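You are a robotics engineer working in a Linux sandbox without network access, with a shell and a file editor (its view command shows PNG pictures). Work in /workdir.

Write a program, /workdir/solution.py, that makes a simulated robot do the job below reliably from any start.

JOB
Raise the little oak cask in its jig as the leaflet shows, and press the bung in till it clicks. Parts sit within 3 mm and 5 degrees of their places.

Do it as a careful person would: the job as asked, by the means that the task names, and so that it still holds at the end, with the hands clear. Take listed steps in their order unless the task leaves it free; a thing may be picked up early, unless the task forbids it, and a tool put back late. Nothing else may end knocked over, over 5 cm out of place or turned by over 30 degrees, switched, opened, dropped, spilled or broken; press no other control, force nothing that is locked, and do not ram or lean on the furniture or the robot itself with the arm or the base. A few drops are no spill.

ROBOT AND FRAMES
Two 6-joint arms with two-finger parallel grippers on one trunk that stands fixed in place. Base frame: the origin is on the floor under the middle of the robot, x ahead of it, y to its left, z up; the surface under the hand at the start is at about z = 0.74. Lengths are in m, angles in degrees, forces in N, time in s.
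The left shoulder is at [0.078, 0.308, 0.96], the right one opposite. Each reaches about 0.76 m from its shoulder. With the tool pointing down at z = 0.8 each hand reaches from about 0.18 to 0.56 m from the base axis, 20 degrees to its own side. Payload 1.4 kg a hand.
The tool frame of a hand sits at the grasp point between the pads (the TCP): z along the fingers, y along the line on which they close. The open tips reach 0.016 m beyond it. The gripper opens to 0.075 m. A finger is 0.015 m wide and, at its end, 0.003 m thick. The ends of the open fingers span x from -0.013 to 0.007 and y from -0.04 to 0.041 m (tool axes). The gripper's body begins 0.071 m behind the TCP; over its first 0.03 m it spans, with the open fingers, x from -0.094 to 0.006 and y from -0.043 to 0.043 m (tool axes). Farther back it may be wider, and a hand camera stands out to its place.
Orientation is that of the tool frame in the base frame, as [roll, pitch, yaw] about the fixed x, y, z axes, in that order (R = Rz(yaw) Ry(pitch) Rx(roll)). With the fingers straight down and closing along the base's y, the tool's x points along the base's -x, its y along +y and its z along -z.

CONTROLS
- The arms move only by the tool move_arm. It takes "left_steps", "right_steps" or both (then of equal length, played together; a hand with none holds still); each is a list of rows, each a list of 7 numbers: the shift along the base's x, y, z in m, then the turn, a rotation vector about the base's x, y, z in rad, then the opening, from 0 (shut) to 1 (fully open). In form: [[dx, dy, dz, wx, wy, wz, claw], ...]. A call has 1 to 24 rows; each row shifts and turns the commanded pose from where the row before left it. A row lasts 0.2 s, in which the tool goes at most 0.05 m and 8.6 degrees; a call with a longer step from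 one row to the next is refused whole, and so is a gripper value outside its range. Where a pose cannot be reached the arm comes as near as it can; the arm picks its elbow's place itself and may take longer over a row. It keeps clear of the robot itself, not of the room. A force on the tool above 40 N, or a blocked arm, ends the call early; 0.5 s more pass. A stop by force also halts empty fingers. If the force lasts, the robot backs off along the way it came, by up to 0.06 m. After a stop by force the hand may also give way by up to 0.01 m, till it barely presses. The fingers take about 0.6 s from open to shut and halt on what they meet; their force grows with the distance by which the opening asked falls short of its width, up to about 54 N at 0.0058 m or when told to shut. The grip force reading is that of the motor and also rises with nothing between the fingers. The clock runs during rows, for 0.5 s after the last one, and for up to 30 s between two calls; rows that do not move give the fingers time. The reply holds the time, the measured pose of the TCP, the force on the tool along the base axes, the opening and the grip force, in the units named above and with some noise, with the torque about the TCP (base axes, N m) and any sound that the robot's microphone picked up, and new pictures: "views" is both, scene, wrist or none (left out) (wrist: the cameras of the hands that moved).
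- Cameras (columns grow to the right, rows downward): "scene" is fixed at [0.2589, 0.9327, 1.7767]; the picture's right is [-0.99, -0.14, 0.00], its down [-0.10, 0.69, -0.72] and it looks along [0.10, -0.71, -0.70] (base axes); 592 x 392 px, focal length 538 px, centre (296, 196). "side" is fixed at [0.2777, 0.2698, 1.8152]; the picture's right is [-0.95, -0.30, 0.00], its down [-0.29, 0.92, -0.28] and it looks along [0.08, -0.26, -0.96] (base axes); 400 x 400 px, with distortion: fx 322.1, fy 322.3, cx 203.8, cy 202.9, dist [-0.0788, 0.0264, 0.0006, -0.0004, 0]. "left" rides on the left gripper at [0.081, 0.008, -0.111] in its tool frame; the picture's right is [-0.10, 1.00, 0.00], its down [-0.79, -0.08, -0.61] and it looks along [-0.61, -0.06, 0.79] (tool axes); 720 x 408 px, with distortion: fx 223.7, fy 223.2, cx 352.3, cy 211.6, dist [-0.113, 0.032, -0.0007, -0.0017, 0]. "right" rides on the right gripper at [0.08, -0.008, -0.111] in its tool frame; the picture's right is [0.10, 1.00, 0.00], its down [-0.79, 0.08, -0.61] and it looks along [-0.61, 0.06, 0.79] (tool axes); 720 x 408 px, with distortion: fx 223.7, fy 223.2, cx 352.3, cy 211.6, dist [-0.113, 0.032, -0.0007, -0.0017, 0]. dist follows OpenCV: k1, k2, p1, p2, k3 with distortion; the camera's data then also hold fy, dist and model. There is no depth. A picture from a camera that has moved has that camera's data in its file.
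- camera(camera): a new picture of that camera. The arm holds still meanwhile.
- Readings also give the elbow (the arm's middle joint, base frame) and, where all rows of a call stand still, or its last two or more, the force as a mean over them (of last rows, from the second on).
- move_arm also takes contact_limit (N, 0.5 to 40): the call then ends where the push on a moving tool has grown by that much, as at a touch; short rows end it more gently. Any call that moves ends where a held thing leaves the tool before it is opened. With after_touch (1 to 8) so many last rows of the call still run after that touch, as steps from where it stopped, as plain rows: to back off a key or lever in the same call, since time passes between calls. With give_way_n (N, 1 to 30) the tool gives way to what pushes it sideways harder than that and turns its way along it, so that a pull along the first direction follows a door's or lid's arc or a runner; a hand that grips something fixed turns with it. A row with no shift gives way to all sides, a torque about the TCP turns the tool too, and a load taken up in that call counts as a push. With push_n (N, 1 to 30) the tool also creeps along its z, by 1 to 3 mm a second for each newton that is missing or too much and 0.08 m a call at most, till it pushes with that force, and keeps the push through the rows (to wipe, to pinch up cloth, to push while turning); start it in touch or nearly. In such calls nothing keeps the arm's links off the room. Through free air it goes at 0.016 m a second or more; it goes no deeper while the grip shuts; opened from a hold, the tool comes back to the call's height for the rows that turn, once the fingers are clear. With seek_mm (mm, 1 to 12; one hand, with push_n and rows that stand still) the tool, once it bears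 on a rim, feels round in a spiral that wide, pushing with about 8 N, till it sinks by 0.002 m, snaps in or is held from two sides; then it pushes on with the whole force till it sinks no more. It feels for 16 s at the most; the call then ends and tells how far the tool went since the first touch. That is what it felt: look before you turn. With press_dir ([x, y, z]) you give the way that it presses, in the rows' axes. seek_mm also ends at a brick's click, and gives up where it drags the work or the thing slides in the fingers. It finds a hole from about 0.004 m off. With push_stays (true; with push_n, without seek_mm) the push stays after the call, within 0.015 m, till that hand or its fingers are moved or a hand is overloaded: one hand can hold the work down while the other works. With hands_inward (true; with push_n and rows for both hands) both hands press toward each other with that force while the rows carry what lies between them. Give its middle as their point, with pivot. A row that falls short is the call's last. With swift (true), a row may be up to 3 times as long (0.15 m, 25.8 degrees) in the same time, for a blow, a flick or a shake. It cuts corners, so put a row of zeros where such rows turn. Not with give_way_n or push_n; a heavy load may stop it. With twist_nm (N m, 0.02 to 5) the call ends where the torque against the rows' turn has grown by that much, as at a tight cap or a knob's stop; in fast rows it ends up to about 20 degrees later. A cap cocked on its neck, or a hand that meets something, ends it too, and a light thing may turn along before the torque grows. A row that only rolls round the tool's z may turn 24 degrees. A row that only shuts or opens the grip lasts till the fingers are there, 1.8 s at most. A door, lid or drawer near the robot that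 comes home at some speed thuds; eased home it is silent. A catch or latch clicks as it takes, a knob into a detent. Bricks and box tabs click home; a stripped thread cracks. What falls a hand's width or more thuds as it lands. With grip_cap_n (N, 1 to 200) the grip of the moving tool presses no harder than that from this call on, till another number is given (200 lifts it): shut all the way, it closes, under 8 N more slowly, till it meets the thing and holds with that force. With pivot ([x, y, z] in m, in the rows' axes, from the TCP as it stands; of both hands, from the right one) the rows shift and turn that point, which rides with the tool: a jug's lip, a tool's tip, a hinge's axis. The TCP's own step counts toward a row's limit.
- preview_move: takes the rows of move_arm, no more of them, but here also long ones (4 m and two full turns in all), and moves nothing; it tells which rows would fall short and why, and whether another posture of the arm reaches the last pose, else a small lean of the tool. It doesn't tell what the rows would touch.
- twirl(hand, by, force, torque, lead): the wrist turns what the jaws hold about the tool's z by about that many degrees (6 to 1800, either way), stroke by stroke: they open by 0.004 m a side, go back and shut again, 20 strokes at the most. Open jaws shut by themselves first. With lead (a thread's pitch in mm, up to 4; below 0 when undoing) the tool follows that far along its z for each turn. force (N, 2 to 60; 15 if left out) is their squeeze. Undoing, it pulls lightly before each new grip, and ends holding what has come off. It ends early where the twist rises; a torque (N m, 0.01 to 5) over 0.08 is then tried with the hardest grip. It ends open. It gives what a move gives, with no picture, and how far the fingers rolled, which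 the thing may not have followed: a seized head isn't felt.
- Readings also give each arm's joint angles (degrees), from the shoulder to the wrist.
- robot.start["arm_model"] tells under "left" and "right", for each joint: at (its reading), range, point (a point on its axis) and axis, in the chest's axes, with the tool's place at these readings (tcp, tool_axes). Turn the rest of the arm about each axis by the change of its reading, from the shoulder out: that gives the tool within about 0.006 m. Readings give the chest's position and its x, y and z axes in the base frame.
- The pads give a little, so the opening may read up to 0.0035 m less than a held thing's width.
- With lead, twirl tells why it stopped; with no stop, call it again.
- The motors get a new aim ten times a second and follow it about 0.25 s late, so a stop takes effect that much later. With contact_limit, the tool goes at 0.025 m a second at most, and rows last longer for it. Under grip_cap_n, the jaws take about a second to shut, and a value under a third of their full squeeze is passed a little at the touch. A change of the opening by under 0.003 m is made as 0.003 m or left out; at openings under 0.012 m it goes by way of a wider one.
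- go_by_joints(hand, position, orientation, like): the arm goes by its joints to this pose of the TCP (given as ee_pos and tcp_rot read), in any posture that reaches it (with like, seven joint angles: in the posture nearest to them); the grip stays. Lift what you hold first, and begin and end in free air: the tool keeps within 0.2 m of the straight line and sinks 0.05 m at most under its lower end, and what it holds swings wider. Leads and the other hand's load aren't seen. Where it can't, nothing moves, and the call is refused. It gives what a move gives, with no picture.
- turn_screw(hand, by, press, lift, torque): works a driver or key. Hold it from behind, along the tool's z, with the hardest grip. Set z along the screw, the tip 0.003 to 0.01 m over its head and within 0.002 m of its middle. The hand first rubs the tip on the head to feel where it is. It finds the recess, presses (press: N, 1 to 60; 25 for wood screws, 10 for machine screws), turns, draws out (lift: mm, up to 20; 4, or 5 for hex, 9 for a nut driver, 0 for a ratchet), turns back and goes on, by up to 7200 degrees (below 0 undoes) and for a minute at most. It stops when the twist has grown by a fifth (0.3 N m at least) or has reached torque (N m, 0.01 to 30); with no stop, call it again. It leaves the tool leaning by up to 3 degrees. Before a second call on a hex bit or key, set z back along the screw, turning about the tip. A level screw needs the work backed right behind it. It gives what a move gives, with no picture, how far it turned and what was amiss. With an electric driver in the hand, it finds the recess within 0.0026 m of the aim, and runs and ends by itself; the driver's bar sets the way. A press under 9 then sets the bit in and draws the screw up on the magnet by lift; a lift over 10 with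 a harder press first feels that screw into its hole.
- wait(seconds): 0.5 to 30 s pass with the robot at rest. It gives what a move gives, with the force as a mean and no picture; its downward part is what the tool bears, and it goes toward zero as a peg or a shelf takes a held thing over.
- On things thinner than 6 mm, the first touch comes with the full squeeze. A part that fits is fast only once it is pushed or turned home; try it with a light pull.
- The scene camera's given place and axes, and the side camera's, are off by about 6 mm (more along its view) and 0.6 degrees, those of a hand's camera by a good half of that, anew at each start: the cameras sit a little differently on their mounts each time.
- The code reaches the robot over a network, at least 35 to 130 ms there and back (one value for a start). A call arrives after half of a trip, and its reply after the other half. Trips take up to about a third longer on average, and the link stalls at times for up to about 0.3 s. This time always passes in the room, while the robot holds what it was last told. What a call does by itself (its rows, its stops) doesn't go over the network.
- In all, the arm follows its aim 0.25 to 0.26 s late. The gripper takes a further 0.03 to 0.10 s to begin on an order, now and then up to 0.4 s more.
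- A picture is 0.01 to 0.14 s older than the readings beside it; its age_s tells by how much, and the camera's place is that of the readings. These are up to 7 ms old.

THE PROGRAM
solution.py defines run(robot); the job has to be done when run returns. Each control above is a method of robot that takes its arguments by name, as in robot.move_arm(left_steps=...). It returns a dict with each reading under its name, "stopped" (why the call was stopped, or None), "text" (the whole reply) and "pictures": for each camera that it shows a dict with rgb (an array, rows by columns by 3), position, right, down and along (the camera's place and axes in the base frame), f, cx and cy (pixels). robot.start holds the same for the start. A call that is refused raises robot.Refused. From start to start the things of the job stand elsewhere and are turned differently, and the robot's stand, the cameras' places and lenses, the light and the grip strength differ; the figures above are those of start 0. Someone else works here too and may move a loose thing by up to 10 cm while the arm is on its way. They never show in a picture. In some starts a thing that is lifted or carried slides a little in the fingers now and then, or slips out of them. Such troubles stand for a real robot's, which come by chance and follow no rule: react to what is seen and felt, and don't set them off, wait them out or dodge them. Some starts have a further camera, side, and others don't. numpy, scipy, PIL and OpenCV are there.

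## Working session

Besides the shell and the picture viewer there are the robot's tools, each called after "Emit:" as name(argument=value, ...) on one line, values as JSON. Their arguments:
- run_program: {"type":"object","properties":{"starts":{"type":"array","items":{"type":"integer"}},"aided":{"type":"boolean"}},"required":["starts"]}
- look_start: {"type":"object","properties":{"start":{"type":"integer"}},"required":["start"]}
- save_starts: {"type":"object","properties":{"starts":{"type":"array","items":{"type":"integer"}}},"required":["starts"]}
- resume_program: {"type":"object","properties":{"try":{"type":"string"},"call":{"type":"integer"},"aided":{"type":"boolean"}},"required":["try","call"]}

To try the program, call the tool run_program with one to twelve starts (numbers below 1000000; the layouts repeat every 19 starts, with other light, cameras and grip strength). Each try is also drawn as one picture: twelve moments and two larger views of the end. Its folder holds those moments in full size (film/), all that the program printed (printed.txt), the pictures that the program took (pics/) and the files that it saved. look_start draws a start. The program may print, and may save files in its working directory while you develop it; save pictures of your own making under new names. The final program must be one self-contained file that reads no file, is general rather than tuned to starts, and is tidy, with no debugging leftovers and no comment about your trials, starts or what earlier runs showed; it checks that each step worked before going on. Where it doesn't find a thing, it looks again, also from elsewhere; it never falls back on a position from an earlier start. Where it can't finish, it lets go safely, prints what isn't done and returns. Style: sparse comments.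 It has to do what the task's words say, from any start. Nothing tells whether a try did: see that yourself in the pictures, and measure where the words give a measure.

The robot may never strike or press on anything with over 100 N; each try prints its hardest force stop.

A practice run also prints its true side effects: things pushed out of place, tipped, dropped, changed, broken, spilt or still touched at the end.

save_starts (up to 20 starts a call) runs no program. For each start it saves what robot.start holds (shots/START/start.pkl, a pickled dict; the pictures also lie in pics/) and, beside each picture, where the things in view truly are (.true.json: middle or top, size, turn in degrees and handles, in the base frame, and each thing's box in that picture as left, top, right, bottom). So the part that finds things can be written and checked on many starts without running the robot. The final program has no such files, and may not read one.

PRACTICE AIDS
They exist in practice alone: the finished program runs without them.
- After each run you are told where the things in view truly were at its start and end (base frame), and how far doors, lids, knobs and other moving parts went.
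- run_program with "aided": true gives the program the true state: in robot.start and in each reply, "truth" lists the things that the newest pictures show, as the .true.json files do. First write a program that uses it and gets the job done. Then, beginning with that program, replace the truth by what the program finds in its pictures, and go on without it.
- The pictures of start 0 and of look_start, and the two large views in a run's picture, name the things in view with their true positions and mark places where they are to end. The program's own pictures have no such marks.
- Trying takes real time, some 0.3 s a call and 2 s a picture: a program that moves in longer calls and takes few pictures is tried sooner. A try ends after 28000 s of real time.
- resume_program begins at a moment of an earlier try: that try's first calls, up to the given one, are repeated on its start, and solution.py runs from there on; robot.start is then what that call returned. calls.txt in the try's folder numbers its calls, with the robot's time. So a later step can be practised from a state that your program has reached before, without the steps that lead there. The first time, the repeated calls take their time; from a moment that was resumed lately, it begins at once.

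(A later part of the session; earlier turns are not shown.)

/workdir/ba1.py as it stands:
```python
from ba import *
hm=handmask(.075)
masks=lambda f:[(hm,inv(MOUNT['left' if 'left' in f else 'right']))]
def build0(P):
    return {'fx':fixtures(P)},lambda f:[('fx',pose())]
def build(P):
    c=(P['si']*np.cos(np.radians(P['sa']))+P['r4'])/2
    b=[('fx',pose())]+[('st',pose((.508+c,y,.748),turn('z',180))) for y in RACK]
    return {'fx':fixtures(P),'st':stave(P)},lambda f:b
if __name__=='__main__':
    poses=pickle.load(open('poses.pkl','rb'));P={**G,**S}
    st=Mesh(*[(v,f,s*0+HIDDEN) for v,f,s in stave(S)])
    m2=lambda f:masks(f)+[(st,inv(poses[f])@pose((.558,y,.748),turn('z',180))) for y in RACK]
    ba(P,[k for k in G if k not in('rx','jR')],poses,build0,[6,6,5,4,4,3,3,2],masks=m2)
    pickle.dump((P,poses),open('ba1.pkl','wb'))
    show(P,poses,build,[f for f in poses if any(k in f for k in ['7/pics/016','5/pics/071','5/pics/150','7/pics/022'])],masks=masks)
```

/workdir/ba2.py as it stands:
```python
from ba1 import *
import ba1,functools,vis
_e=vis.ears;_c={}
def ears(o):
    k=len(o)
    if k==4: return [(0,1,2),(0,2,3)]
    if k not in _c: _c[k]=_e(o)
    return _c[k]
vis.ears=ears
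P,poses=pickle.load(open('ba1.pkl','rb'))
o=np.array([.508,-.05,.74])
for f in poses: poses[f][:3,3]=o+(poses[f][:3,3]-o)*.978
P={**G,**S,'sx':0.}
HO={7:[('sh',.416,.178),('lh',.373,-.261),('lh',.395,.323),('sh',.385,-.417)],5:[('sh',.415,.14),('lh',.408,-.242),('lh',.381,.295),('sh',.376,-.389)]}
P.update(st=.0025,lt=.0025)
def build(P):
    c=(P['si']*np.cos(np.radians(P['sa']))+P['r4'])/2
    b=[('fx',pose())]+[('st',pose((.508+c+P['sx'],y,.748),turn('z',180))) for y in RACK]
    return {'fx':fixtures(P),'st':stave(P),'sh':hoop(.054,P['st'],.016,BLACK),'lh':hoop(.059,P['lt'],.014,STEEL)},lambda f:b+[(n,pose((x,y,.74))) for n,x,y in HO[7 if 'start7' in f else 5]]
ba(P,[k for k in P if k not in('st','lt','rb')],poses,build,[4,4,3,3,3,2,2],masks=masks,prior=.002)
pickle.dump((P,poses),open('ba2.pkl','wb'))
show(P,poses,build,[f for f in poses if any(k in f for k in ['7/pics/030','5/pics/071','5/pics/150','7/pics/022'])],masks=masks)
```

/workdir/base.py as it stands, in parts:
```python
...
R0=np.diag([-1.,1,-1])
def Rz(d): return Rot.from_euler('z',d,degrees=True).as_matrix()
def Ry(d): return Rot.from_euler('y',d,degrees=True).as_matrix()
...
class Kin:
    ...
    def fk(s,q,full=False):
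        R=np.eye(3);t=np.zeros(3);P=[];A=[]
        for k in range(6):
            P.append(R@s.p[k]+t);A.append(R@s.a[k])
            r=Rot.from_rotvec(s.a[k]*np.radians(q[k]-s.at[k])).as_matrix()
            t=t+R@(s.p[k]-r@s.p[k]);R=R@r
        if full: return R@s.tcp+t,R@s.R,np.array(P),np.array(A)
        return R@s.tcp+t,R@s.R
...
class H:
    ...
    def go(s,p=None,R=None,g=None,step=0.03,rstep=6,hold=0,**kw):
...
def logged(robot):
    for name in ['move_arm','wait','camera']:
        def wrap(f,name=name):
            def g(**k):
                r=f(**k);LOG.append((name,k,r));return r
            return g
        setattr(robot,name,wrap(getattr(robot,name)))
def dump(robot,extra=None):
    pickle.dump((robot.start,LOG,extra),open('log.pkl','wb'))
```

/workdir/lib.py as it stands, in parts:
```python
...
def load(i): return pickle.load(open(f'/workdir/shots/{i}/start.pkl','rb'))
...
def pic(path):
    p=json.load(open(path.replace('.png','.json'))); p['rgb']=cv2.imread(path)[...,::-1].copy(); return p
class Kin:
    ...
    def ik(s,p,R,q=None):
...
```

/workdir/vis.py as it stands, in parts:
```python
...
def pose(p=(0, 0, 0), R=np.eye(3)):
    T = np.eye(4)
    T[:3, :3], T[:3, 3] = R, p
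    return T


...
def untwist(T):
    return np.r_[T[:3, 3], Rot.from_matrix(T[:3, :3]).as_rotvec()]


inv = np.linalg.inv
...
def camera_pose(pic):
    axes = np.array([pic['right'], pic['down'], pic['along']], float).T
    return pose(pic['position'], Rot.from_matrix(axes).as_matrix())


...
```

View /workdir/v/a.png

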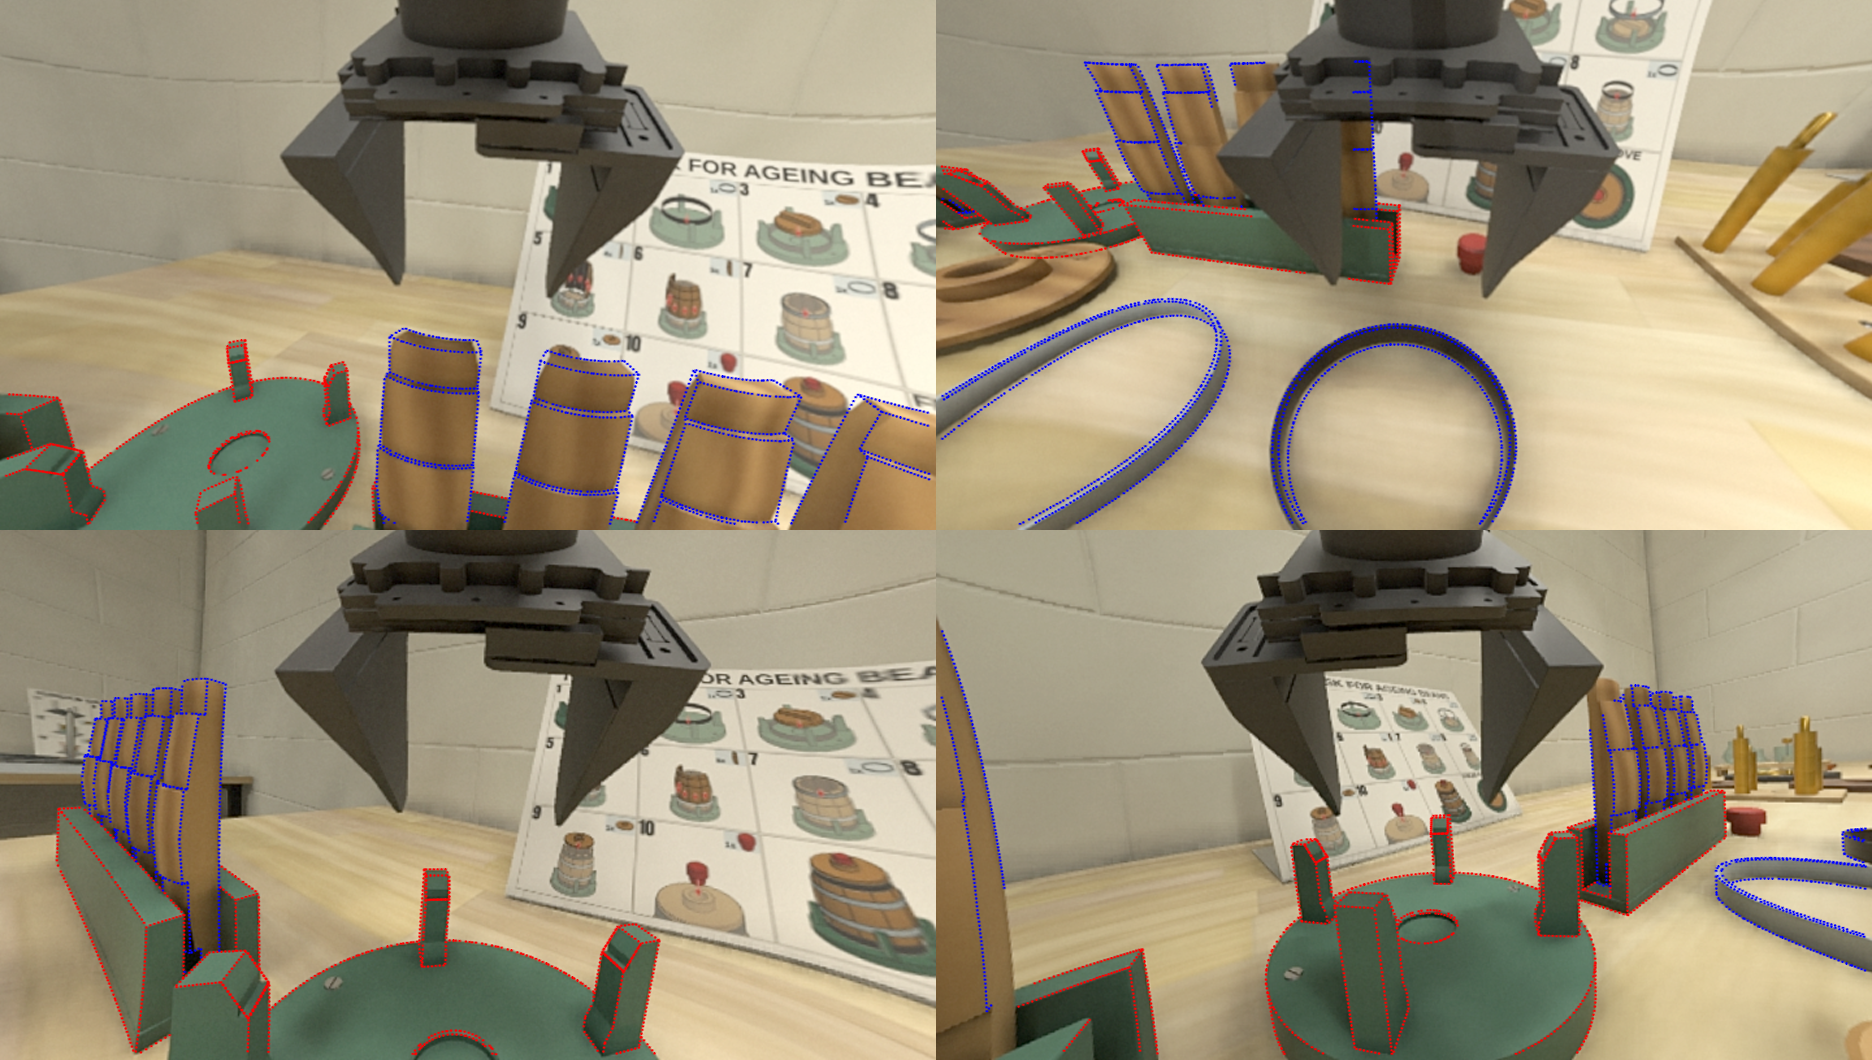

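```bash
cd /workdir
cat > t1.py <<'E'
from lib import *
from geo import *
np.set_printoptions(precision=2,suppress=True,linewidth=200,sign=' ',floatmode='fixed')
P,poses=pickle.load(open('ba2.pkl','rb'))
for h in ['right','left']:
  for f,T in poses.items():
    if h not in f: continue
    s=load(7 if 'start7' in f else 5);k=Kin(s['arm_model'][h])
    tool=pose(s[h+'_ee_pos'],Rot.from_euler('xyz',s[h+'_tcp_rot'],degrees=True).as_matrix());M=inv(tool)@camera_pose(s['pictures'][h])
    A=camera_pose(pic(f))@inv(M);B=T@inv(M)
    qa,_=k.ik(A[:3,3],A[:3,:3]);qb,_=k.ik(B[:3,3],B[:3,:3],qa)
    print(f[5:],qa.round().astype(int),qb-qa,(B[:3,3]-A[:3,3])*1000,np.degrees(untwist(B@inv(A))[3:]))
E
python3 t1.py
```

```text
004_start7/pics/013_right.png [ 26  43  48  62  92   5] [-0.40  0.65 -1.37  1.77 -0.93 -4.67] [-0.79 -5.33 -0.24] [-1.63  0.50  4.19]
004_start7/pics/015_right.png [ 27  65  32  58  92   3] [-0.70  1.44 -2.95  2.75 -0.83 -4.51] [ 0.61 -8.63 -0.75] [-1.59  0.69  3.75]
004_start7/pics/016_right.png [ 27  56  63  32  92   2] [-0.42  0.67 -1.32  2.28 -0.91 -4.67] [-1.52 -6.40 -1.87] [-2.00  0.94  4.13]
004_start7/pics/017_right.png [  31   50   71   20  109   21] [-0.70  0.43 -0.21  1.16 -1.44 -4.98] [-1.60 -8.39 -5.82] [-3.05  1.64  3.89]
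004_start7/pics/018_right.png [  31   46   65   28  110   23] [-0.59  0.58 -0.45  1.33 -1.26 -4.78] [-1.51 -7.45 -6.15] [-3.20  1.69  3.67]
004_start7/pics/020_right.png [  25   57   31   70  108   40] [-0.16  0.47 -0.83  1.12 -0.81 -4.72] [-3.53 -3.64 -1.37] [-1.76  1.63  4.31]
004_start7/pics/021_right.png [ 14  46  54  68  95  16] [-0.22  0.98 -1.64  1.90 -0.63 -4.18] [-2.38 -3.76 -0.53] [-0.62  1.49  3.98]
004_start7/pics/022_right.png [ 14  28  92  21  99  11] [-0.60  0.36 -0.45  1.89 -1.29 -4.46] [-4.45 -6.12 -4.30] [-2.30  1.97  3.64]
004_start7/pics/025_right.png [-6 42 56 70 90 -4] [-0.10  0.96 -2.10  2.21 -0.79 -4.03] [-1.61 -1.43  1.98] [ 0.13  1.02  4.01]
004_start7/pics/026_right.png [ -8  43  60  77  71 -85] [ 0.02  1.98 -3.56  2.84 -0.80 -4.09] [ 4.34  1.85  0.80] [ 0.76 -0.19  3.88]
004_start7/pics/028_right.png [-18  45  55  83  63 -97] [-0.22  1.98 -3.71  2.69 -0.82 -4.18] [ 5.13 -0.51  1.79] [ 0.65 -1.25  3.44]
004_start7/pics/030_right.png [-18  30 108  25  85 -16] [ 0.07  0.65 -1.47  2.49 -0.86 -4.05] [-1.40  0.51  0.69] [ 0.08  1.31  4.18]
005_start5/pics/000_right.png [ 13   9  95  76  89  13] [  2.70 -12.19  22.25 -18.02   3.74   1.14] [-25.99  -4.40 -45.44] [-1.57 -8.63  1.27]
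005_start5/pics/071_right.png [ 28  44  85   0  92   2] [ 0.23  2.89 -4.14  3.41  1.27 -1.18] [  5.00   0.19 -10.21] [-2.56  1.13  0.01]
005_start5/pics/073_right.png [ 28  44  85  11  92   2] [ 0.11  2.93 -3.93  3.12  1.40 -1.26] [ 4.79 -1.92 -9.88] [-2.69  1.02  0.19]
005_start5/pics/074_right.png [ 28  40  74  28  92   2] [ 0.12  3.24 -3.94  3.00  1.47 -1.24] [  4.49  -2.22 -11.15] [-2.81  1.15  0.20]
005_start5/pics/075_right.png [ 25  63  20  70  74 -31] [ 0.62  5.36 -3.26  5.64  1.77 -0.71] [-16.77  -7.46 -39.70] [-4.95  5.99  0.57]
005_start5/pics/077_right.png [ 0  1 99 70 90 -1] [ 0.86  2.30 -0.77  0.38  1.10 -0.50] [ 2.88  0.61 -6.95] [-1.19  1.89  1.16]
005_start7/pics/000_right.png [ 11   6  98  75  90  11] [  2.42 -15.67  23.94 -17.80   1.76  -1.74] [-34.91  -3.73 -41.71] [ 0.18 -9.71  3.99]
005_start7/pics/071_right.png [28 44 86 -1 92  2] [-0.65  0.42 -0.59  1.63 -1.41 -4.72] [ 0.09 -6.88 -4.69] [-3.12  0.12  3.47]
005_start7/pics/073_right.png [ 28  44  85  10  92   2] [-0.81  0.48 -0.67  1.63 -1.30 -4.84] [ 0.56 -8.40 -3.73] [-2.54  0.38  3.76]
005_start7/pics/074_right.png [ 28  40  74  27  92   2] [-0.71  0.62 -0.71  1.62 -1.20 -4.79] [ 0.15 -7.91 -4.51] [-2.52  0.51  3.80]
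005_start7/pics/075_right.png [ 25  65  15  73  74 -31] [-0.30  0.90 -1.50  2.03 -0.75 -4.62] [-0.87 -4.40 -2.60] [-1.22 -0.34  4.04]
005_start7/pics/077_right.png [ 0  0 99 70 89 -1] [-0.29  0.76 -0.90  1.16 -1.22 -4.61] [-0.71 -1.37  0.55] [ 0.37  0.93  4.46]
005_start5/pics/000_left.png [-25   6  94  81  91 -24] [-1.43 -2.53  2.67 -2.40 -0.67 -2.72] [-4.25  4.97 -1.34] [ 0.38 -2.31 -1.29]
005_start5/pics/147_left.png [ 37  55  38  48  94   5] [ 0.54 -4.96  9.98 -6.61  0.47 -1.09] [-5.93  0.12 -0.37] [-0.07 -1.84 -1.08]
005_start5/pics/148_left.png [ 37  56  61  13  99   8] [ 0.42 -2.67  6.26 -5.45  0.33 -1.29] [-5.95  1.06  0.01] [-0.05 -2.05 -0.96]
005_start5/pics/150_left.png [ 38  49  82   2  99   8] [ 0.40 -1.60  4.29 -4.28  0.21 -1.20] [-5.79  1.28 -0.81] [-0.05 -1.73 -1.02]
005_start5/pics/151_left.png [ 38  56  37  47  99   9] [ 0.72 -5.34 10.92 -7.38  0.68 -1.07] [-6.65 -0.88 -0.54] [-0.05 -2.03 -1.06]
005_start5/pics/152_left.png [ 19   5  94  71  94  19] [ 0.71 -2.97  3.37 -2.69  0.04 -0.71] [-4.73 -1.47 -0.75] [-0.59 -2.18 -1.40]
005_start7/pics/000_left.png [-25   6  99  76  91 -24] [ 0.01 -0.62  1.72 -2.76 -0.12 -1.08] [ 3.76  2.09 -5.74] [ 0.57 -1.55 -1.10]
005_start7/pics/147_left.png [ 37  56  36  49  94   5] [ 0.72 -0.91  2.29 -2.61  1.16 -0.65] [ 0.41 -5.00  0.17] [ 0.33 -1.74 -0.49]
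005_start7/pics/148_left.png [ 37  55  62  13  98   7] [ 0.54 -0.07  0.54 -1.81  1.04 -0.91] [ 1.29 -3.95  2.22] [ 0.35 -1.78 -0.30]
005_start7/pics/149_left.png [ 38  48  83   1  99   8] [ 0.61  0.15  0.42 -1.78  1.09 -0.80] [ 0.90 -4.00  0.68] [ 0.37 -1.66 -0.33]
005_start7/pics/151_left.png [ 38  55  39  46  98   9] [ 0.69 -0.39  1.28 -2.13  1.27 -0.69] [ 1.18 -4.92  0.59] [ 0.41 -1.76 -0.38]
005_start7/pics/152_left.png [ 19   5  95  71  94  19] [ 0.62 -0.33  0.95 -2.20  0.53 -0.58] [ 4.54 -2.92 -2.54] [ 0.07 -1.66 -1.08]
```

```bash
cd /workdir; cat base.py > solution.py; cat >> solution.py <<'E'
BAND=np.array([.35,1.5,1.1,1.0,.7,.6]);PH=np.array([1,1,-1,1,1,1.])
def play(r,Q):
    rows=[]
    for q in Q:
        p,R=r.k.fk(q);rows.append([*map(float,p-r.p),*map(float,Rot.from_matrix(R@r.R.T).as_rotvec()),1.0]);r.p,r.R=p,R
    r.last=r.r.move_arm(**{r.h+'_steps':rows})
    return np.array(r.last[r.h+'_joint angles'])[r.k.i]
def run(robot):
    logged(robot);T=[];rng=np.random.default_rng(0)
    try:
        h='right';r=H(robot,h)
        r.go(r.p+[0,0,0.03])
        r.go([0.53,-0.05,0.93],Rz(25)@Ry(-28)@R0,hold=3)
        q0,e=r.k.ik(r.p,r.R,np.array(r.last[h+'_joint angles'])[r.k.i]);qc=q0.copy();q=q0.copy()
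        for mode in ['ff','ffslow','d1.3','d1.8','d2.4','s1.3','s1.8','ffd']:
            for i in range(14):
                p,R=r.k.fk(q0);t,e=r.k.ik(p+rng.uniform(-.008,.008,3),Rot.from_rotvec(rng.uniform(-.02,.02,3)).as_matrix()@R,q0)
                s=np.sign(t-q)
                if mode=='ff': Q=[(qc+q+s*BAND)/2]+[q+s*BAND+(t-q)*a for a in (0,.33,.67,1,1,1,1,1)]
                elif mode=='ffslow': Q=[(qc+q+s*BAND)/2]+[q+s*BAND+(t-q)*a for a in list(np.linspace(0,1,12))+[1,1,1,1]]
                elif mode=='ffd': Q=[(qc+q)/2]+[q+(t-q)*min(1,k/8)+PH*BAND*(-1)**k*1.5*min(1,(18-k)/8) for k in range(19)]+[t,t]
                elif mode[0]=='d': Q=[(qc+t)/2,t]+[t+PH*BAND*(-1)**k*float(mode[1:])*(1-k/18) for k in range(14)]+[t,t,t]
                else: Q=[(qc+t)/2,t]+[t+PH*BAND*(-1)**(k//2)*float(mode[1:])*(1-k//2/11) for k in range(18)]+[t,t,t]
                q1=play(r,Q);qc=Q[-1];T.append((mode,q,t,q1,r.last));q=q1
    finally: dump(robot,T)
E
cat > t1.py <<'E'
from lib import *
import sys
np.set_printoptions(precision=2,suppress=True,linewidth=200,sign=' ',floatmode='fixed')
for run in sys.argv[1:]:
    st,L,T=pickle.load(open(f'{run}/log.pkl','rb'));k=Kin(st['arm_model']['right'])
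    for m in dict.fromkeys(t[0] for t in T):
        t=[x for x in T if x[0]==m];e=np.array([x[3]-x[2] for x in t]);s=np.array([np.sign(x[2]-x[1]) for x in t])
        d=np.array([(np.array(x[4]['right_ee_pos'])-k.fk(x[2])[0])*1000 for x in t])
        print(f'{m:7}','mean',e.mean(0),'sd',e.std(0),'dir',((e-e.mean(0))*s).mean(0),'mm',d.mean(0),d.std(0))
E
```

```text
(no output)
```

Emit:
run_program(starts=[5,7], aided=true)

```text
start 5: the program ran to its end; ended at 503 s after 114 calls; force stops 0; side effects: none; picture: runs/006_start5/film.png
truly, at the start (base frame, m): small hoop middle [0.415, 0.14, 0.748], turned -97.0 degrees; large hoop middle [0.408, -0.242, 0.747], turned -90.0 degrees; large hoop middle [0.381, 0.295, 0.747], turned -98.0 degrees; small hoop middle [0.376, -0.389, 0.748], turned -92.0 degrees; cask bottom middle [0.393, 0.021, 0.757], turned -87.0 degrees; oak stave middle [0.508, 0.092, 0.818], turned -90.0 degrees; oak stave middle [0.508, 0.148, 0.818], turned -90.0 degrees; oak stave middle [0.508, 0.204, 0.818], turned -90.0 degrees; oak stave middle [0.508, 0.26, 0.818], turned -90.0 degrees; oak stave middle [0.508, 0.316, 0.818], turned -90.0 degrees; oak stave middle [0.508, -0.192, 0.818], turned -90.0 degrees; oak stave middle [0.508, -0.248, 0.818], turned -90.0 degrees; oak stave middle [0.508, -0.304, 0.818], turned -90.0 degrees; oak stave middle [0.508, -0.36, 0.818], turned -90.0 degrees; cask head middle [0.369, -0.108, 0.754], turned -90.0 degrees; bung middle [0.481, -0.413, 0.754], turned -107.0 degrees
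truly, at the end (base frame, m): small hoop middle [0.415, 0.14, 0.748], turned -97.0 degrees; large hoop middle [0.408, -0.242, 0.747], turned -90.0 degrees; large hoop middle [0.381, 0.295, 0.747], turned -98.0 degrees; small hoop middle [0.376, -0.389, 0.748], turned -92.0 degrees; cask bottom middle [0.393, 0.021, 0.757], turned -87.0 degrees; oak stave middle [0.508, 0.092, 0.818], turned -90.0 degrees; oak stave middle [0.508, 0.148, 0.818], turned -90.0 degrees; oak stave middle [0.508, 0.204, 0.818], turned -90.0 degrees; oak stave middle [0.508, 0.26, 0.818], turned -90.0 degrees; oak stave middle [0.508, 0.316, 0.818], turned -90.0 degrees; oak stave middle [0.508, -0.192, 0.818], turned -90.0 degrees; oak stave middle [0.508, -0.248, 0.818], turned -90.0 degrees; oak stave middle [0.508, -0.304, 0.818], turned -90.0 degrees; oak stave middle [0.508, -0.36, 0.818], turned -90.0 degrees; cask head middle [0.369, -0.108, 0.754], turned -90.0 degrees; bung middle [0.481, -0.413, 0.754], turned -107.0 degrees
right t 1.0 cmd [ 0.321  -0.229   1.0102] err [ 2.3  0.3 -4. ] [ 0.2 -0.8 -0.1] F [-2.1, -0.7, -2.1] w 0.075 [12.8, 8.6, 0.0, 89.2, 80.9, 89.4, 12.6]
right t 4.3 cmd [ 0.53 -0.05  0.93] err [-6.6 -3.6  3.6] [ 0.23  0.99 -0.58] F [-6.0, -3.8, -1.9] w 0.075 [28.0, 43.6, 0.0, 56.4, 52.8, 91.0, 3.5]

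start 7: the program ran to its end; ended at 500 s after 114 calls; force stops 0; side effects: none; picture: runs/006_start7/film.png
truly, at the start (base frame, m): small hoop middle [0.416, 0.178, 0.748], turned -89.0 degrees; large hoop middle [0.373, -0.261, 0.747], turned -90.0 degrees; large hoop middle [0.395, 0.323, 0.747], turned -90.0 degrees; small hoop middle [0.385, -0.417, 0.748], turned -70.0 degrees; cask bottom middle [0.437, 0.06, 0.757], turned -94.0 degrees; oak stave middle [0.508, 0.092, 0.818], turned -90.0 degrees; oak stave middle [0.508, 0.148, 0.818], turned -90.0 degrees; oak stave middle [0.508, 0.204, 0.818], turned -90.0 degrees; oak stave middle [0.508, 0.26, 0.818], turned -90.0 degrees; oak stave middle [0.508, 0.316, 0.818], turned -90.0 degrees; oak stave middle [0.508, -0.192, 0.818], turned -90.0 degrees; oak stave middle [0.508, -0.248, 0.818], turned -90.0 degrees; oak stave middle [0.508, -0.304, 0.818], turned -90.0 degrees; oak stave middle [0.508, -0.36, 0.818], turned -90.0 degrees; cask head middle [0.424, -0.12, 0.754], turned -90.0 degrees; bung middle [0.523, -0.454, 0.754], turned -72.0 degrees
truly, at the end (base frame, m): small hoop middle [0.416, 0.178, 0.748], turned -89.0 degrees; large hoop middle [0.373, -0.261, 0.747], turned -90.0 degrees; large hoop middle [0.395, 0.323, 0.747], turned -90.0 degrees; small hoop middle [0.385, -0.417, 0.748], turned -70.0 degrees; cask bottom middle [0.437, 0.06, 0.757], turned -94.0 degrees; oak stave middle [0.508, 0.092, 0.818], turned -90.0 degrees; oak stave middle [0.508, 0.148, 0.818], turned -90.0 degrees; oak stave middle [0.508, 0.204, 0.818], turned -90.0 degrees; oak stave middle [0.508, 0.26, 0.818], turned -90.0 degrees; oak stave middle [0.508, 0.316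, 0.818], turned -90.0 degrees; oak stave middle [0.508, -0.192, 0.818], turned -90.0 degrees; oak stave middle [0.508, -0.248, 0.818], turned -90.0 degrees; oak stave middle [0.508, -0.304, 0.818], turned -90.0 degrees; oak stave middle [0.508, -0.36, 0.818], turned -90.0 degrees; cask head middle [0.424, -0.12, 0.754], turned -90.0 degrees; bung middle [0.523, -0.454, 0.754], turned -72.0 degrees
right t 1.1 cmd [ 0.3136 -0.2403  1.0099] err [ 2.7  0.4 -3.7] [ 0.2 -0.9  0. ] F [-1.9, -0.6, -1.6] w 0.075 [11.2, 6.5, 0.0, 91.5, 80.7, 89.7, 10.9]
right t 4.3 cmd [ 0.53 -0.05  0.93] err [-7.4 -5.3  6. ] [ 0.39  1.06 -0.38] F [-4.8, -3.0, -1.4] w 0.075 [27.9, 43.2, 0.0, 56.6, 53.0, 90.8, 3.3]
```

```bash
cd /workdir; python3 t1.py runs/006_*
```

```text
ff      mean [-0.01  0.28 -0.23  0.34 -0.06 -0.05] sd [ 0.11  0.22  0.29  0.20  0.29  0.16] dir [ 0.07 -0.06  0.08  0.06  0.22  0.11] mm [-0.57 -0.28 -1.70] [ 0.78  0.87  1.54]
ffslow  mean [ 0.02  0.48 -0.29  0.30  0.03 -0.14] sd [ 0.08  0.22  0.40  0.45  0.16  0.18] dir [ 0.02 -0.12  0.12  0.22  0.12  0.12] mm [-0.38 -0.17 -2.83] [ 1.01  1.18  2.49]
d1.3    mean [ 0.07  0.51  0.03  0.04  0.14 -0.31] sd [ 0.15  0.92  0.28  0.36  0.24  0.25] dir [-0.12 -0.89 -0.06 -0.32 -0.21 -0.21] mm [-0.56 -0.24 -4.69] [ 1.75  1.29  8.27]
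d1.8    mean [ 0.03  0.53  0.02  0.15  0.08 -0.17] sd [ 0.12  0.71  0.27  0.32  0.14  0.18] dir [-0.10 -0.56 -0.09 -0.27 -0.12 -0.15] mm [-0.93 -0.45 -5.06] [ 1.15  1.60  6.04]
d2.4    mean [ 0.02  0.70 -0.05  0.29  0.13 -0.27] sd [ 0.10  0.39  0.23  0.17  0.12  0.11] dir [-0.05 -0.28  0.07 -0.09 -0.07 -0.05] mm [-1.08 -0.99 -6.36] [ 1.16  0.80  3.65]
s1.3    mean [-0.13  0.58 -0.38  0.48  0.00 -0.37] sd [ 0.06  0.30  0.25  0.12  0.09  0.06] dir [-0.04 -0.02  0.04  0.01 -0.02 -0.02] mm [-0.09 -1.60 -3.54] [ 0.69  0.70  3.24]
s1.8    mean [-0.19  0.59 -0.46  0.57 -0.04 -0.44] sd [ 0.06  0.16  0.21  0.13  0.05  0.08] dir [ 0.00 -0.00  0.07  0.06 -0.01  0.01] mm [ 0.10 -2.22 -3.41] [ 0.62  0.42  1.89]
ffd     mean [-0.20  0.76 -0.16  0.39  0.05 -0.49] sd [ 0.17  0.86  0.41  0.36  0.24  0.28] dir [-0.16 -0.79 -0.13 -0.23 -0.22 -0.17] mm [-0.20 -2.75 -6.11] [ 0.96  1.58  7.23]
ff      mean [-0.00  0.09  0.20  0.21  0.02  0.02] sd [ 0.14  0.33  0.60  0.35  0.25  0.11] dir [ 0.05 -0.10  0.11  0.05  0.02  0.05] mm [-1.54 -0.78 -2.43] [ 0.94  0.84  2.02]
ffslow  mean [ 0.11 -0.05  0.52  0.03  0.11  0.17] sd [ 0.11  0.28  0.59  0.35  0.12  0.15] dir [ 0.00 -0.05  0.32  0.20 -0.01  0.05] mm [-2.31 -0.16 -2.56] [ 1.35  0.77  2.11]
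d1.3    mean [ 0.20  0.23  0.53 -0.05  0.14  0.07] sd [ 0.18  0.83  0.39  0.42  0.37  0.30] dir [-0.12 -0.78 -0.03 -0.36 -0.34 -0.28] mm [-2.44  0.36 -4.91] [ 1.67  1.80  7.50]
d1.8    mean [ 0.22  0.43  0.38  0.12  0.04  0.20] sd [ 0.17  0.66  0.53  0.43  0.33  0.25] dir [-0.10 -0.53 -0.31 -0.26 -0.26 -0.20] mm [-2.92  1.00 -6.19] [ 1.24  1.66  4.91]
d2.4    mean [ 0.13  0.40  0.18  0.25  0.21  0.04] sd [ 0.13  0.32  0.50  0.29  0.22  0.21] dir [-0.08 -0.21  0.09 -0.06 -0.19 -0.16] mm [-1.94 -0.30 -4.94] [ 1.39  1.10  3.41]
s1.3    mean [ 0.08  0.67 -0.54  0.63  0.12  0.05] sd [ 0.10  0.32  0.40  0.26  0.17  0.13] dir [-0.05 -0.01 -0.10 -0.09 -0.12 -0.09] mm [-0.94 -0.01 -3.70] [ 1.20  0.81  2.31]
s1.8    mean [ 0.03  0.56 -0.50  0.61  0.01 -0.01] sd [ 0.09  0.28  0.56  0.37  0.10  0.15] dir [-0.00 -0.01  0.14  0.02 -0.03 -0.02] mm [-0.81 -0.18 -2.96] [ 0.91  0.92  2.25]
ffd     mean [-0.02  0.80 -0.59  0.60  0.10 -0.09] sd [ 0.21  0.88  0.40  0.32  0.35  0.27] dir [-0.17 -0.82 -0.01 -0.23 -0.29 -0.24] mm [-0.34 -0.78 -4.42] [ 1.60  1.61  7.70]
```

```bash
cd /workdir && ls -la && cat base.py && cat lib.py
```

```text
total 128
drwxr-xr-x  7 agent agent 4096 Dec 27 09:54 .
drwxr-xr-x 22 root  root  4096 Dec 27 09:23 ..
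-rw-r--r--  1 agent agent 3802 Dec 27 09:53 ba.py
-rw-r--r--  1 agent agent 2430 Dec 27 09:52 ba0.py
-rw-r--r--  1 agent agent 8080 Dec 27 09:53 ba1.pkl
-rw-r--r--  1 agent agent  879 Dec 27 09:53 ba1.py
-rw-r--r--  1 agent agent 8312 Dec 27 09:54 ba2.pkl
-rw-r--r--  1 agent agent 1135 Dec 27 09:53 ba2.py
-rw-r--r--  1 agent agent 3276 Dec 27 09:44 base.py
-rw-r--r--  1 agent agent 3004 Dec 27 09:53 geo.py
-rw-r--r--  1 agent agent 2687 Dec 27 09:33 lib.py
-rw-r--r--  1 agent agent  847 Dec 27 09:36 mont.py
drwxr-xr-x  2 agent agent 4096 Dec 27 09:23 pics
-rw-r--r--  1 agent agent 1202 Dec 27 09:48 plot.py
-rw-r--r--  1 agent agent 7202 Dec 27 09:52 poses.pkl
-rw-r--r--  1 agent agent  722 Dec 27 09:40 rect.py
drwxr-xr-x  9 agent agent 4096 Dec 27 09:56 runs
drwxr-xr-x 21 agent agent 4096 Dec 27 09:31 shots
-rw-r--r--  1 agent agent 4862 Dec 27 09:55 solution.py
drwxr-xr-x  3 agent agent 4096 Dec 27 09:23 start0
-rw-r--r--  1 agent agent  582 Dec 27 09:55 t1.py
drwxr-xr-x  2 agent agent 4096 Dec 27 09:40 v
-rw-r--r--  1 agent agent 9464 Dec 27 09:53 vis.py
-rw-r--r--  1 agent agent 1147 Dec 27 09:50 zoom.py
import numpy as np, cv2, pickle, time
from scipy.spatial.transform import Rotation as Rot
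R0=np.diag([-1.,1,-1])
def Rz(d): return Rot.from_euler('z',d,degrees=True).as_matrix()
def Ry(d): return Rot.from_euler('y',d,degrees=True).as_matrix()
def Rx(d): return Rot.from_euler('x',d,degrees=True).as_matrix()
np.set_printoptions(precision=4,suppress=True,linewidth=200)
class Kin:
    def __init__(s,m,chest=np.array([0,0,0.96])):
        s.i=[0,1,3,4,5,6]
        s.at=np.array(m['at'])[s.i]; s.p=np.array(m['point'])[s.i]+chest; s.a=np.array(m['axis'])[s.i]
        s.a/=np.linalg.norm(s.a,axis=1)[:,None]
        s.rng=np.array(m['range'])[s.i]; s.tcp=np.array(m['tcp'])+chest; s.R=Rot.from_matrix(np.array(m['tool_axes']).T).as_matrix()
    def fk(s,q,full=False):
        R=np.eye(3);t=np.zeros(3);P=[];A=[]
        for k in range(6):
            P.append(R@s.p[k]+t);A.append(R@s.a[k])
            r=Rot.from_rotvec(s.a[k]*np.radians(q[k]-s.at[k])).as_matrix()
            t=t+R@(s.p[k]-r@s.p[k]);R=R@r
        if full: return R@s.tcp+t,R@s.R,np.array(P),np.array(A)
        return R@s.tcp+t,R@s.R
    def ik(s,p,R,q=None):
        q=np.array(s.at if q is None else q,float)
        for it in range(100):
            x,Q,P,A=s.fk(q,True)
            e=np.r_[p-x,0.3*Rot.from_matrix(R@Q.T).as_rotvec()]
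            if np.linalg.norm(e)<1e-5: break
            J=np.vstack([np.cross(A,x-P).T,0.3*A.T])
            dq=np.degrees(J.T@np.linalg.solve(J@J.T+1e-4*np.eye(6),e))
            q=np.clip(q+dq*min(1,20/np.abs(dq).max()),s.rng[:,0],s.rng[:,1])
        return q,np.linalg.norm(e)
class H:
    def __init__(s,robot,h):
        s.r=robot;s.h=h;s.last=robot.start
        s.p,s.R=s.pose();s.g=1.0;s.k=Kin(robot.start['arm_model'][h])
    def pose(s):
        return np.array(s.last[s.h+'_ee_pos']),Rot.from_euler('xyz',s.last[s.h+'_tcp_rot'],degrees=True).as_matrix()
    def go(s,p=None,R=None,g=None,step=0.03,rstep=6,hold=0,**kw):
        p=s.p if p is None else np.array(p,float);R=s.R if R is None else R
        if g is not None: s.g=g
        q,e=s.k.ik(p,R,np.array(s.last[s.h+'_joint angles'])[s.k.i])
        if e>1e-3: print('UNREACH',p,q,e);return None
        d=p-s.p;w=Rot.from_matrix(R@s.R.T).as_rotvec()
        n=int(max(1,np.ceil(np.linalg.norm(d)/step),np.ceil(np.degrees(np.linalg.norm(w))/rstep)))
        rows=[[*(d/n),*(w/n),s.g]]*n+[[0]*6+[s.g]]*hold
        while rows:
            k={s.h+'_steps':[[float(x) for x in r] for r in rows[:24]]};rows=rows[24:]
            k.update(kw)
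            if rows: k.pop('views',None)
            s.last=s.r.move_arm(**k)
            if s.last['stopped']: print('STOP',s.last['stopped']);break
        s.p=p;s.R=R
        a,B=s.pose()
        print(s.h,'t',s.last['time_s'],'cmd',p,'err',(a-p)*1000,np.degrees(Rot.from_matrix(B@R.T).as_rotvec()).round(2),'F',s.last[s.h+'_ft_force'],'w',s.last[s.h+'_width'],s.last[s.h+'_joint angles'])
        return s.last
LOG=[]
def logged(robot):
    for name in ['move_arm','wait','camera']:
        def wrap(f,name=name):
            def g(**k):
                r=f(**k);LOG.append((name,k,r));return r
            return g
        setattr(robot,name,wrap(getattr(robot,name)))
def dump(robot,extra=None):
    pickle.dump((robot.start,LOG,extra),open('log.pkl','wb'))
import numpy as np, cv2, pickle, json
from scipy.spatial.transform import Rotation as Rot
def load(i): return pickle.load(open(f'/workdir/shots/{i}/start.pkl','rb'))
def truth(i): return json.load(open(f'/workdir/shots/{i}/pics/000_scene.true.json'))['things']
def K(p): return np.array([[p['f'],0,p['cx']],[0,p.get('fy',p['f']),p['cy']],[0,0,1.]])
def D(p): return np.array(p.get('dist',[0,0,0,0,0]),float)
def RC(p): return np.array([p['right'],p['down'],p['along']],float).T
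def ray(p,uv):
    uv=np.array(uv,float).reshape(-1,1,2)
    n=cv2.undistortPointsIter(uv,K(p),D(p),None,None,(3,50,1e-9)).reshape(-1,2)
    return np.c_[n,np.ones(len(n))]@RC(p).T
def onz(p,uv,z):
    r=ray(p,uv); o=np.array(p['position'])
    return o+r*((z-o[2])/r[:,2])[:,None]
def proj(p,X):
    X=(np.array(X,float).reshape(-1,3)-p['position'])@RC(p)
    return cv2.projectPoints(X,np.zeros(3),np.zeros(3),K(p),D(p))[0].reshape(-1,2)
def tri(ps,uvs):
    A=np.zeros((3,3));b=np.zeros(3)
    for p,uv in zip(ps,uvs):
        r=ray(p,uv)[0]; r/=np.linalg.norm(r); M=np.eye(3)-np.outer(r,r); A+=M;b+=M@p['position']
    return np.linalg.solve(A,b)
def pic(path):
    p=json.load(open(path.replace('.png','.json'))); p['rgb']=cv2.imread(path)[...,::-1].copy(); return p
class Kin:
    def __init__(s,m,chest=np.array([0,0,0.96])):
        s.i=[0,1,3,4,5,6]
        s.at=np.array(m['at'])[s.i]; s.p=np.array(m['point'])[s.i]+chest; s.a=np.array(m['axis'])[s.i]
        s.a/=np.linalg.norm(s.a,axis=1)[:,None]
        s.rng=np.array(m['range'])[s.i]; s.tcp=np.array(m['tcp'])+chest; s.R=Rot.from_matrix(np.array(m['tool_axes']).T).as_matrix()
    def fk(s,q,full=False):
        R=np.eye(3);t=np.zeros(3);P=[];A=[]
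        for k in range(6):
            P.append(R@s.p[k]+t);A.append(R@s.a[k])
            r=Rot.from_rotvec(s.a[k]*np.radians(q[k]-s.at[k])).as_matrix()
            t=t+R@(s.p[k]-r@s.p[k]);R=R@r
        if full: return R@s.tcp+t,R@s.R,np.array(P),np.array(A)
        return R@s.tcp+t,R@s.R
    def ik(s,p,R,q=None):
        q=np.array(s.at if q is None else q,float)
        for it in range(100):
            x,Q,P,A=s.fk(q,True)
            e=np.r_[p-x,0.3*Rot.from_matrix(R@Q.T).as_rotvec()]
            if np.linalg.norm(e)<1e-5: break
            J=np.vstack([np.cross(A,x-P).T,0.3*A.T])
            dq=np.degrees(J.T@np.linalg.solve(J@J.T+1e-4*np.eye(6),e))
            q=np.clip(q+dq*min(1,20/np.abs(dq).max()),s.rng[:,0],s.rng[:,1])
        return q,np.linalg.norm(e)
R0=np.diag([-1.,1,-1])
def Rz(d): return Rot.from_euler('z',d,degrees=True).as_matrix()
def Ry(d): return Rot.from_euler('y',d,degrees=True).as_matrix()
def Rx(d): return Rot.from_euler('x',d,degrees=True).as_matrix()
```

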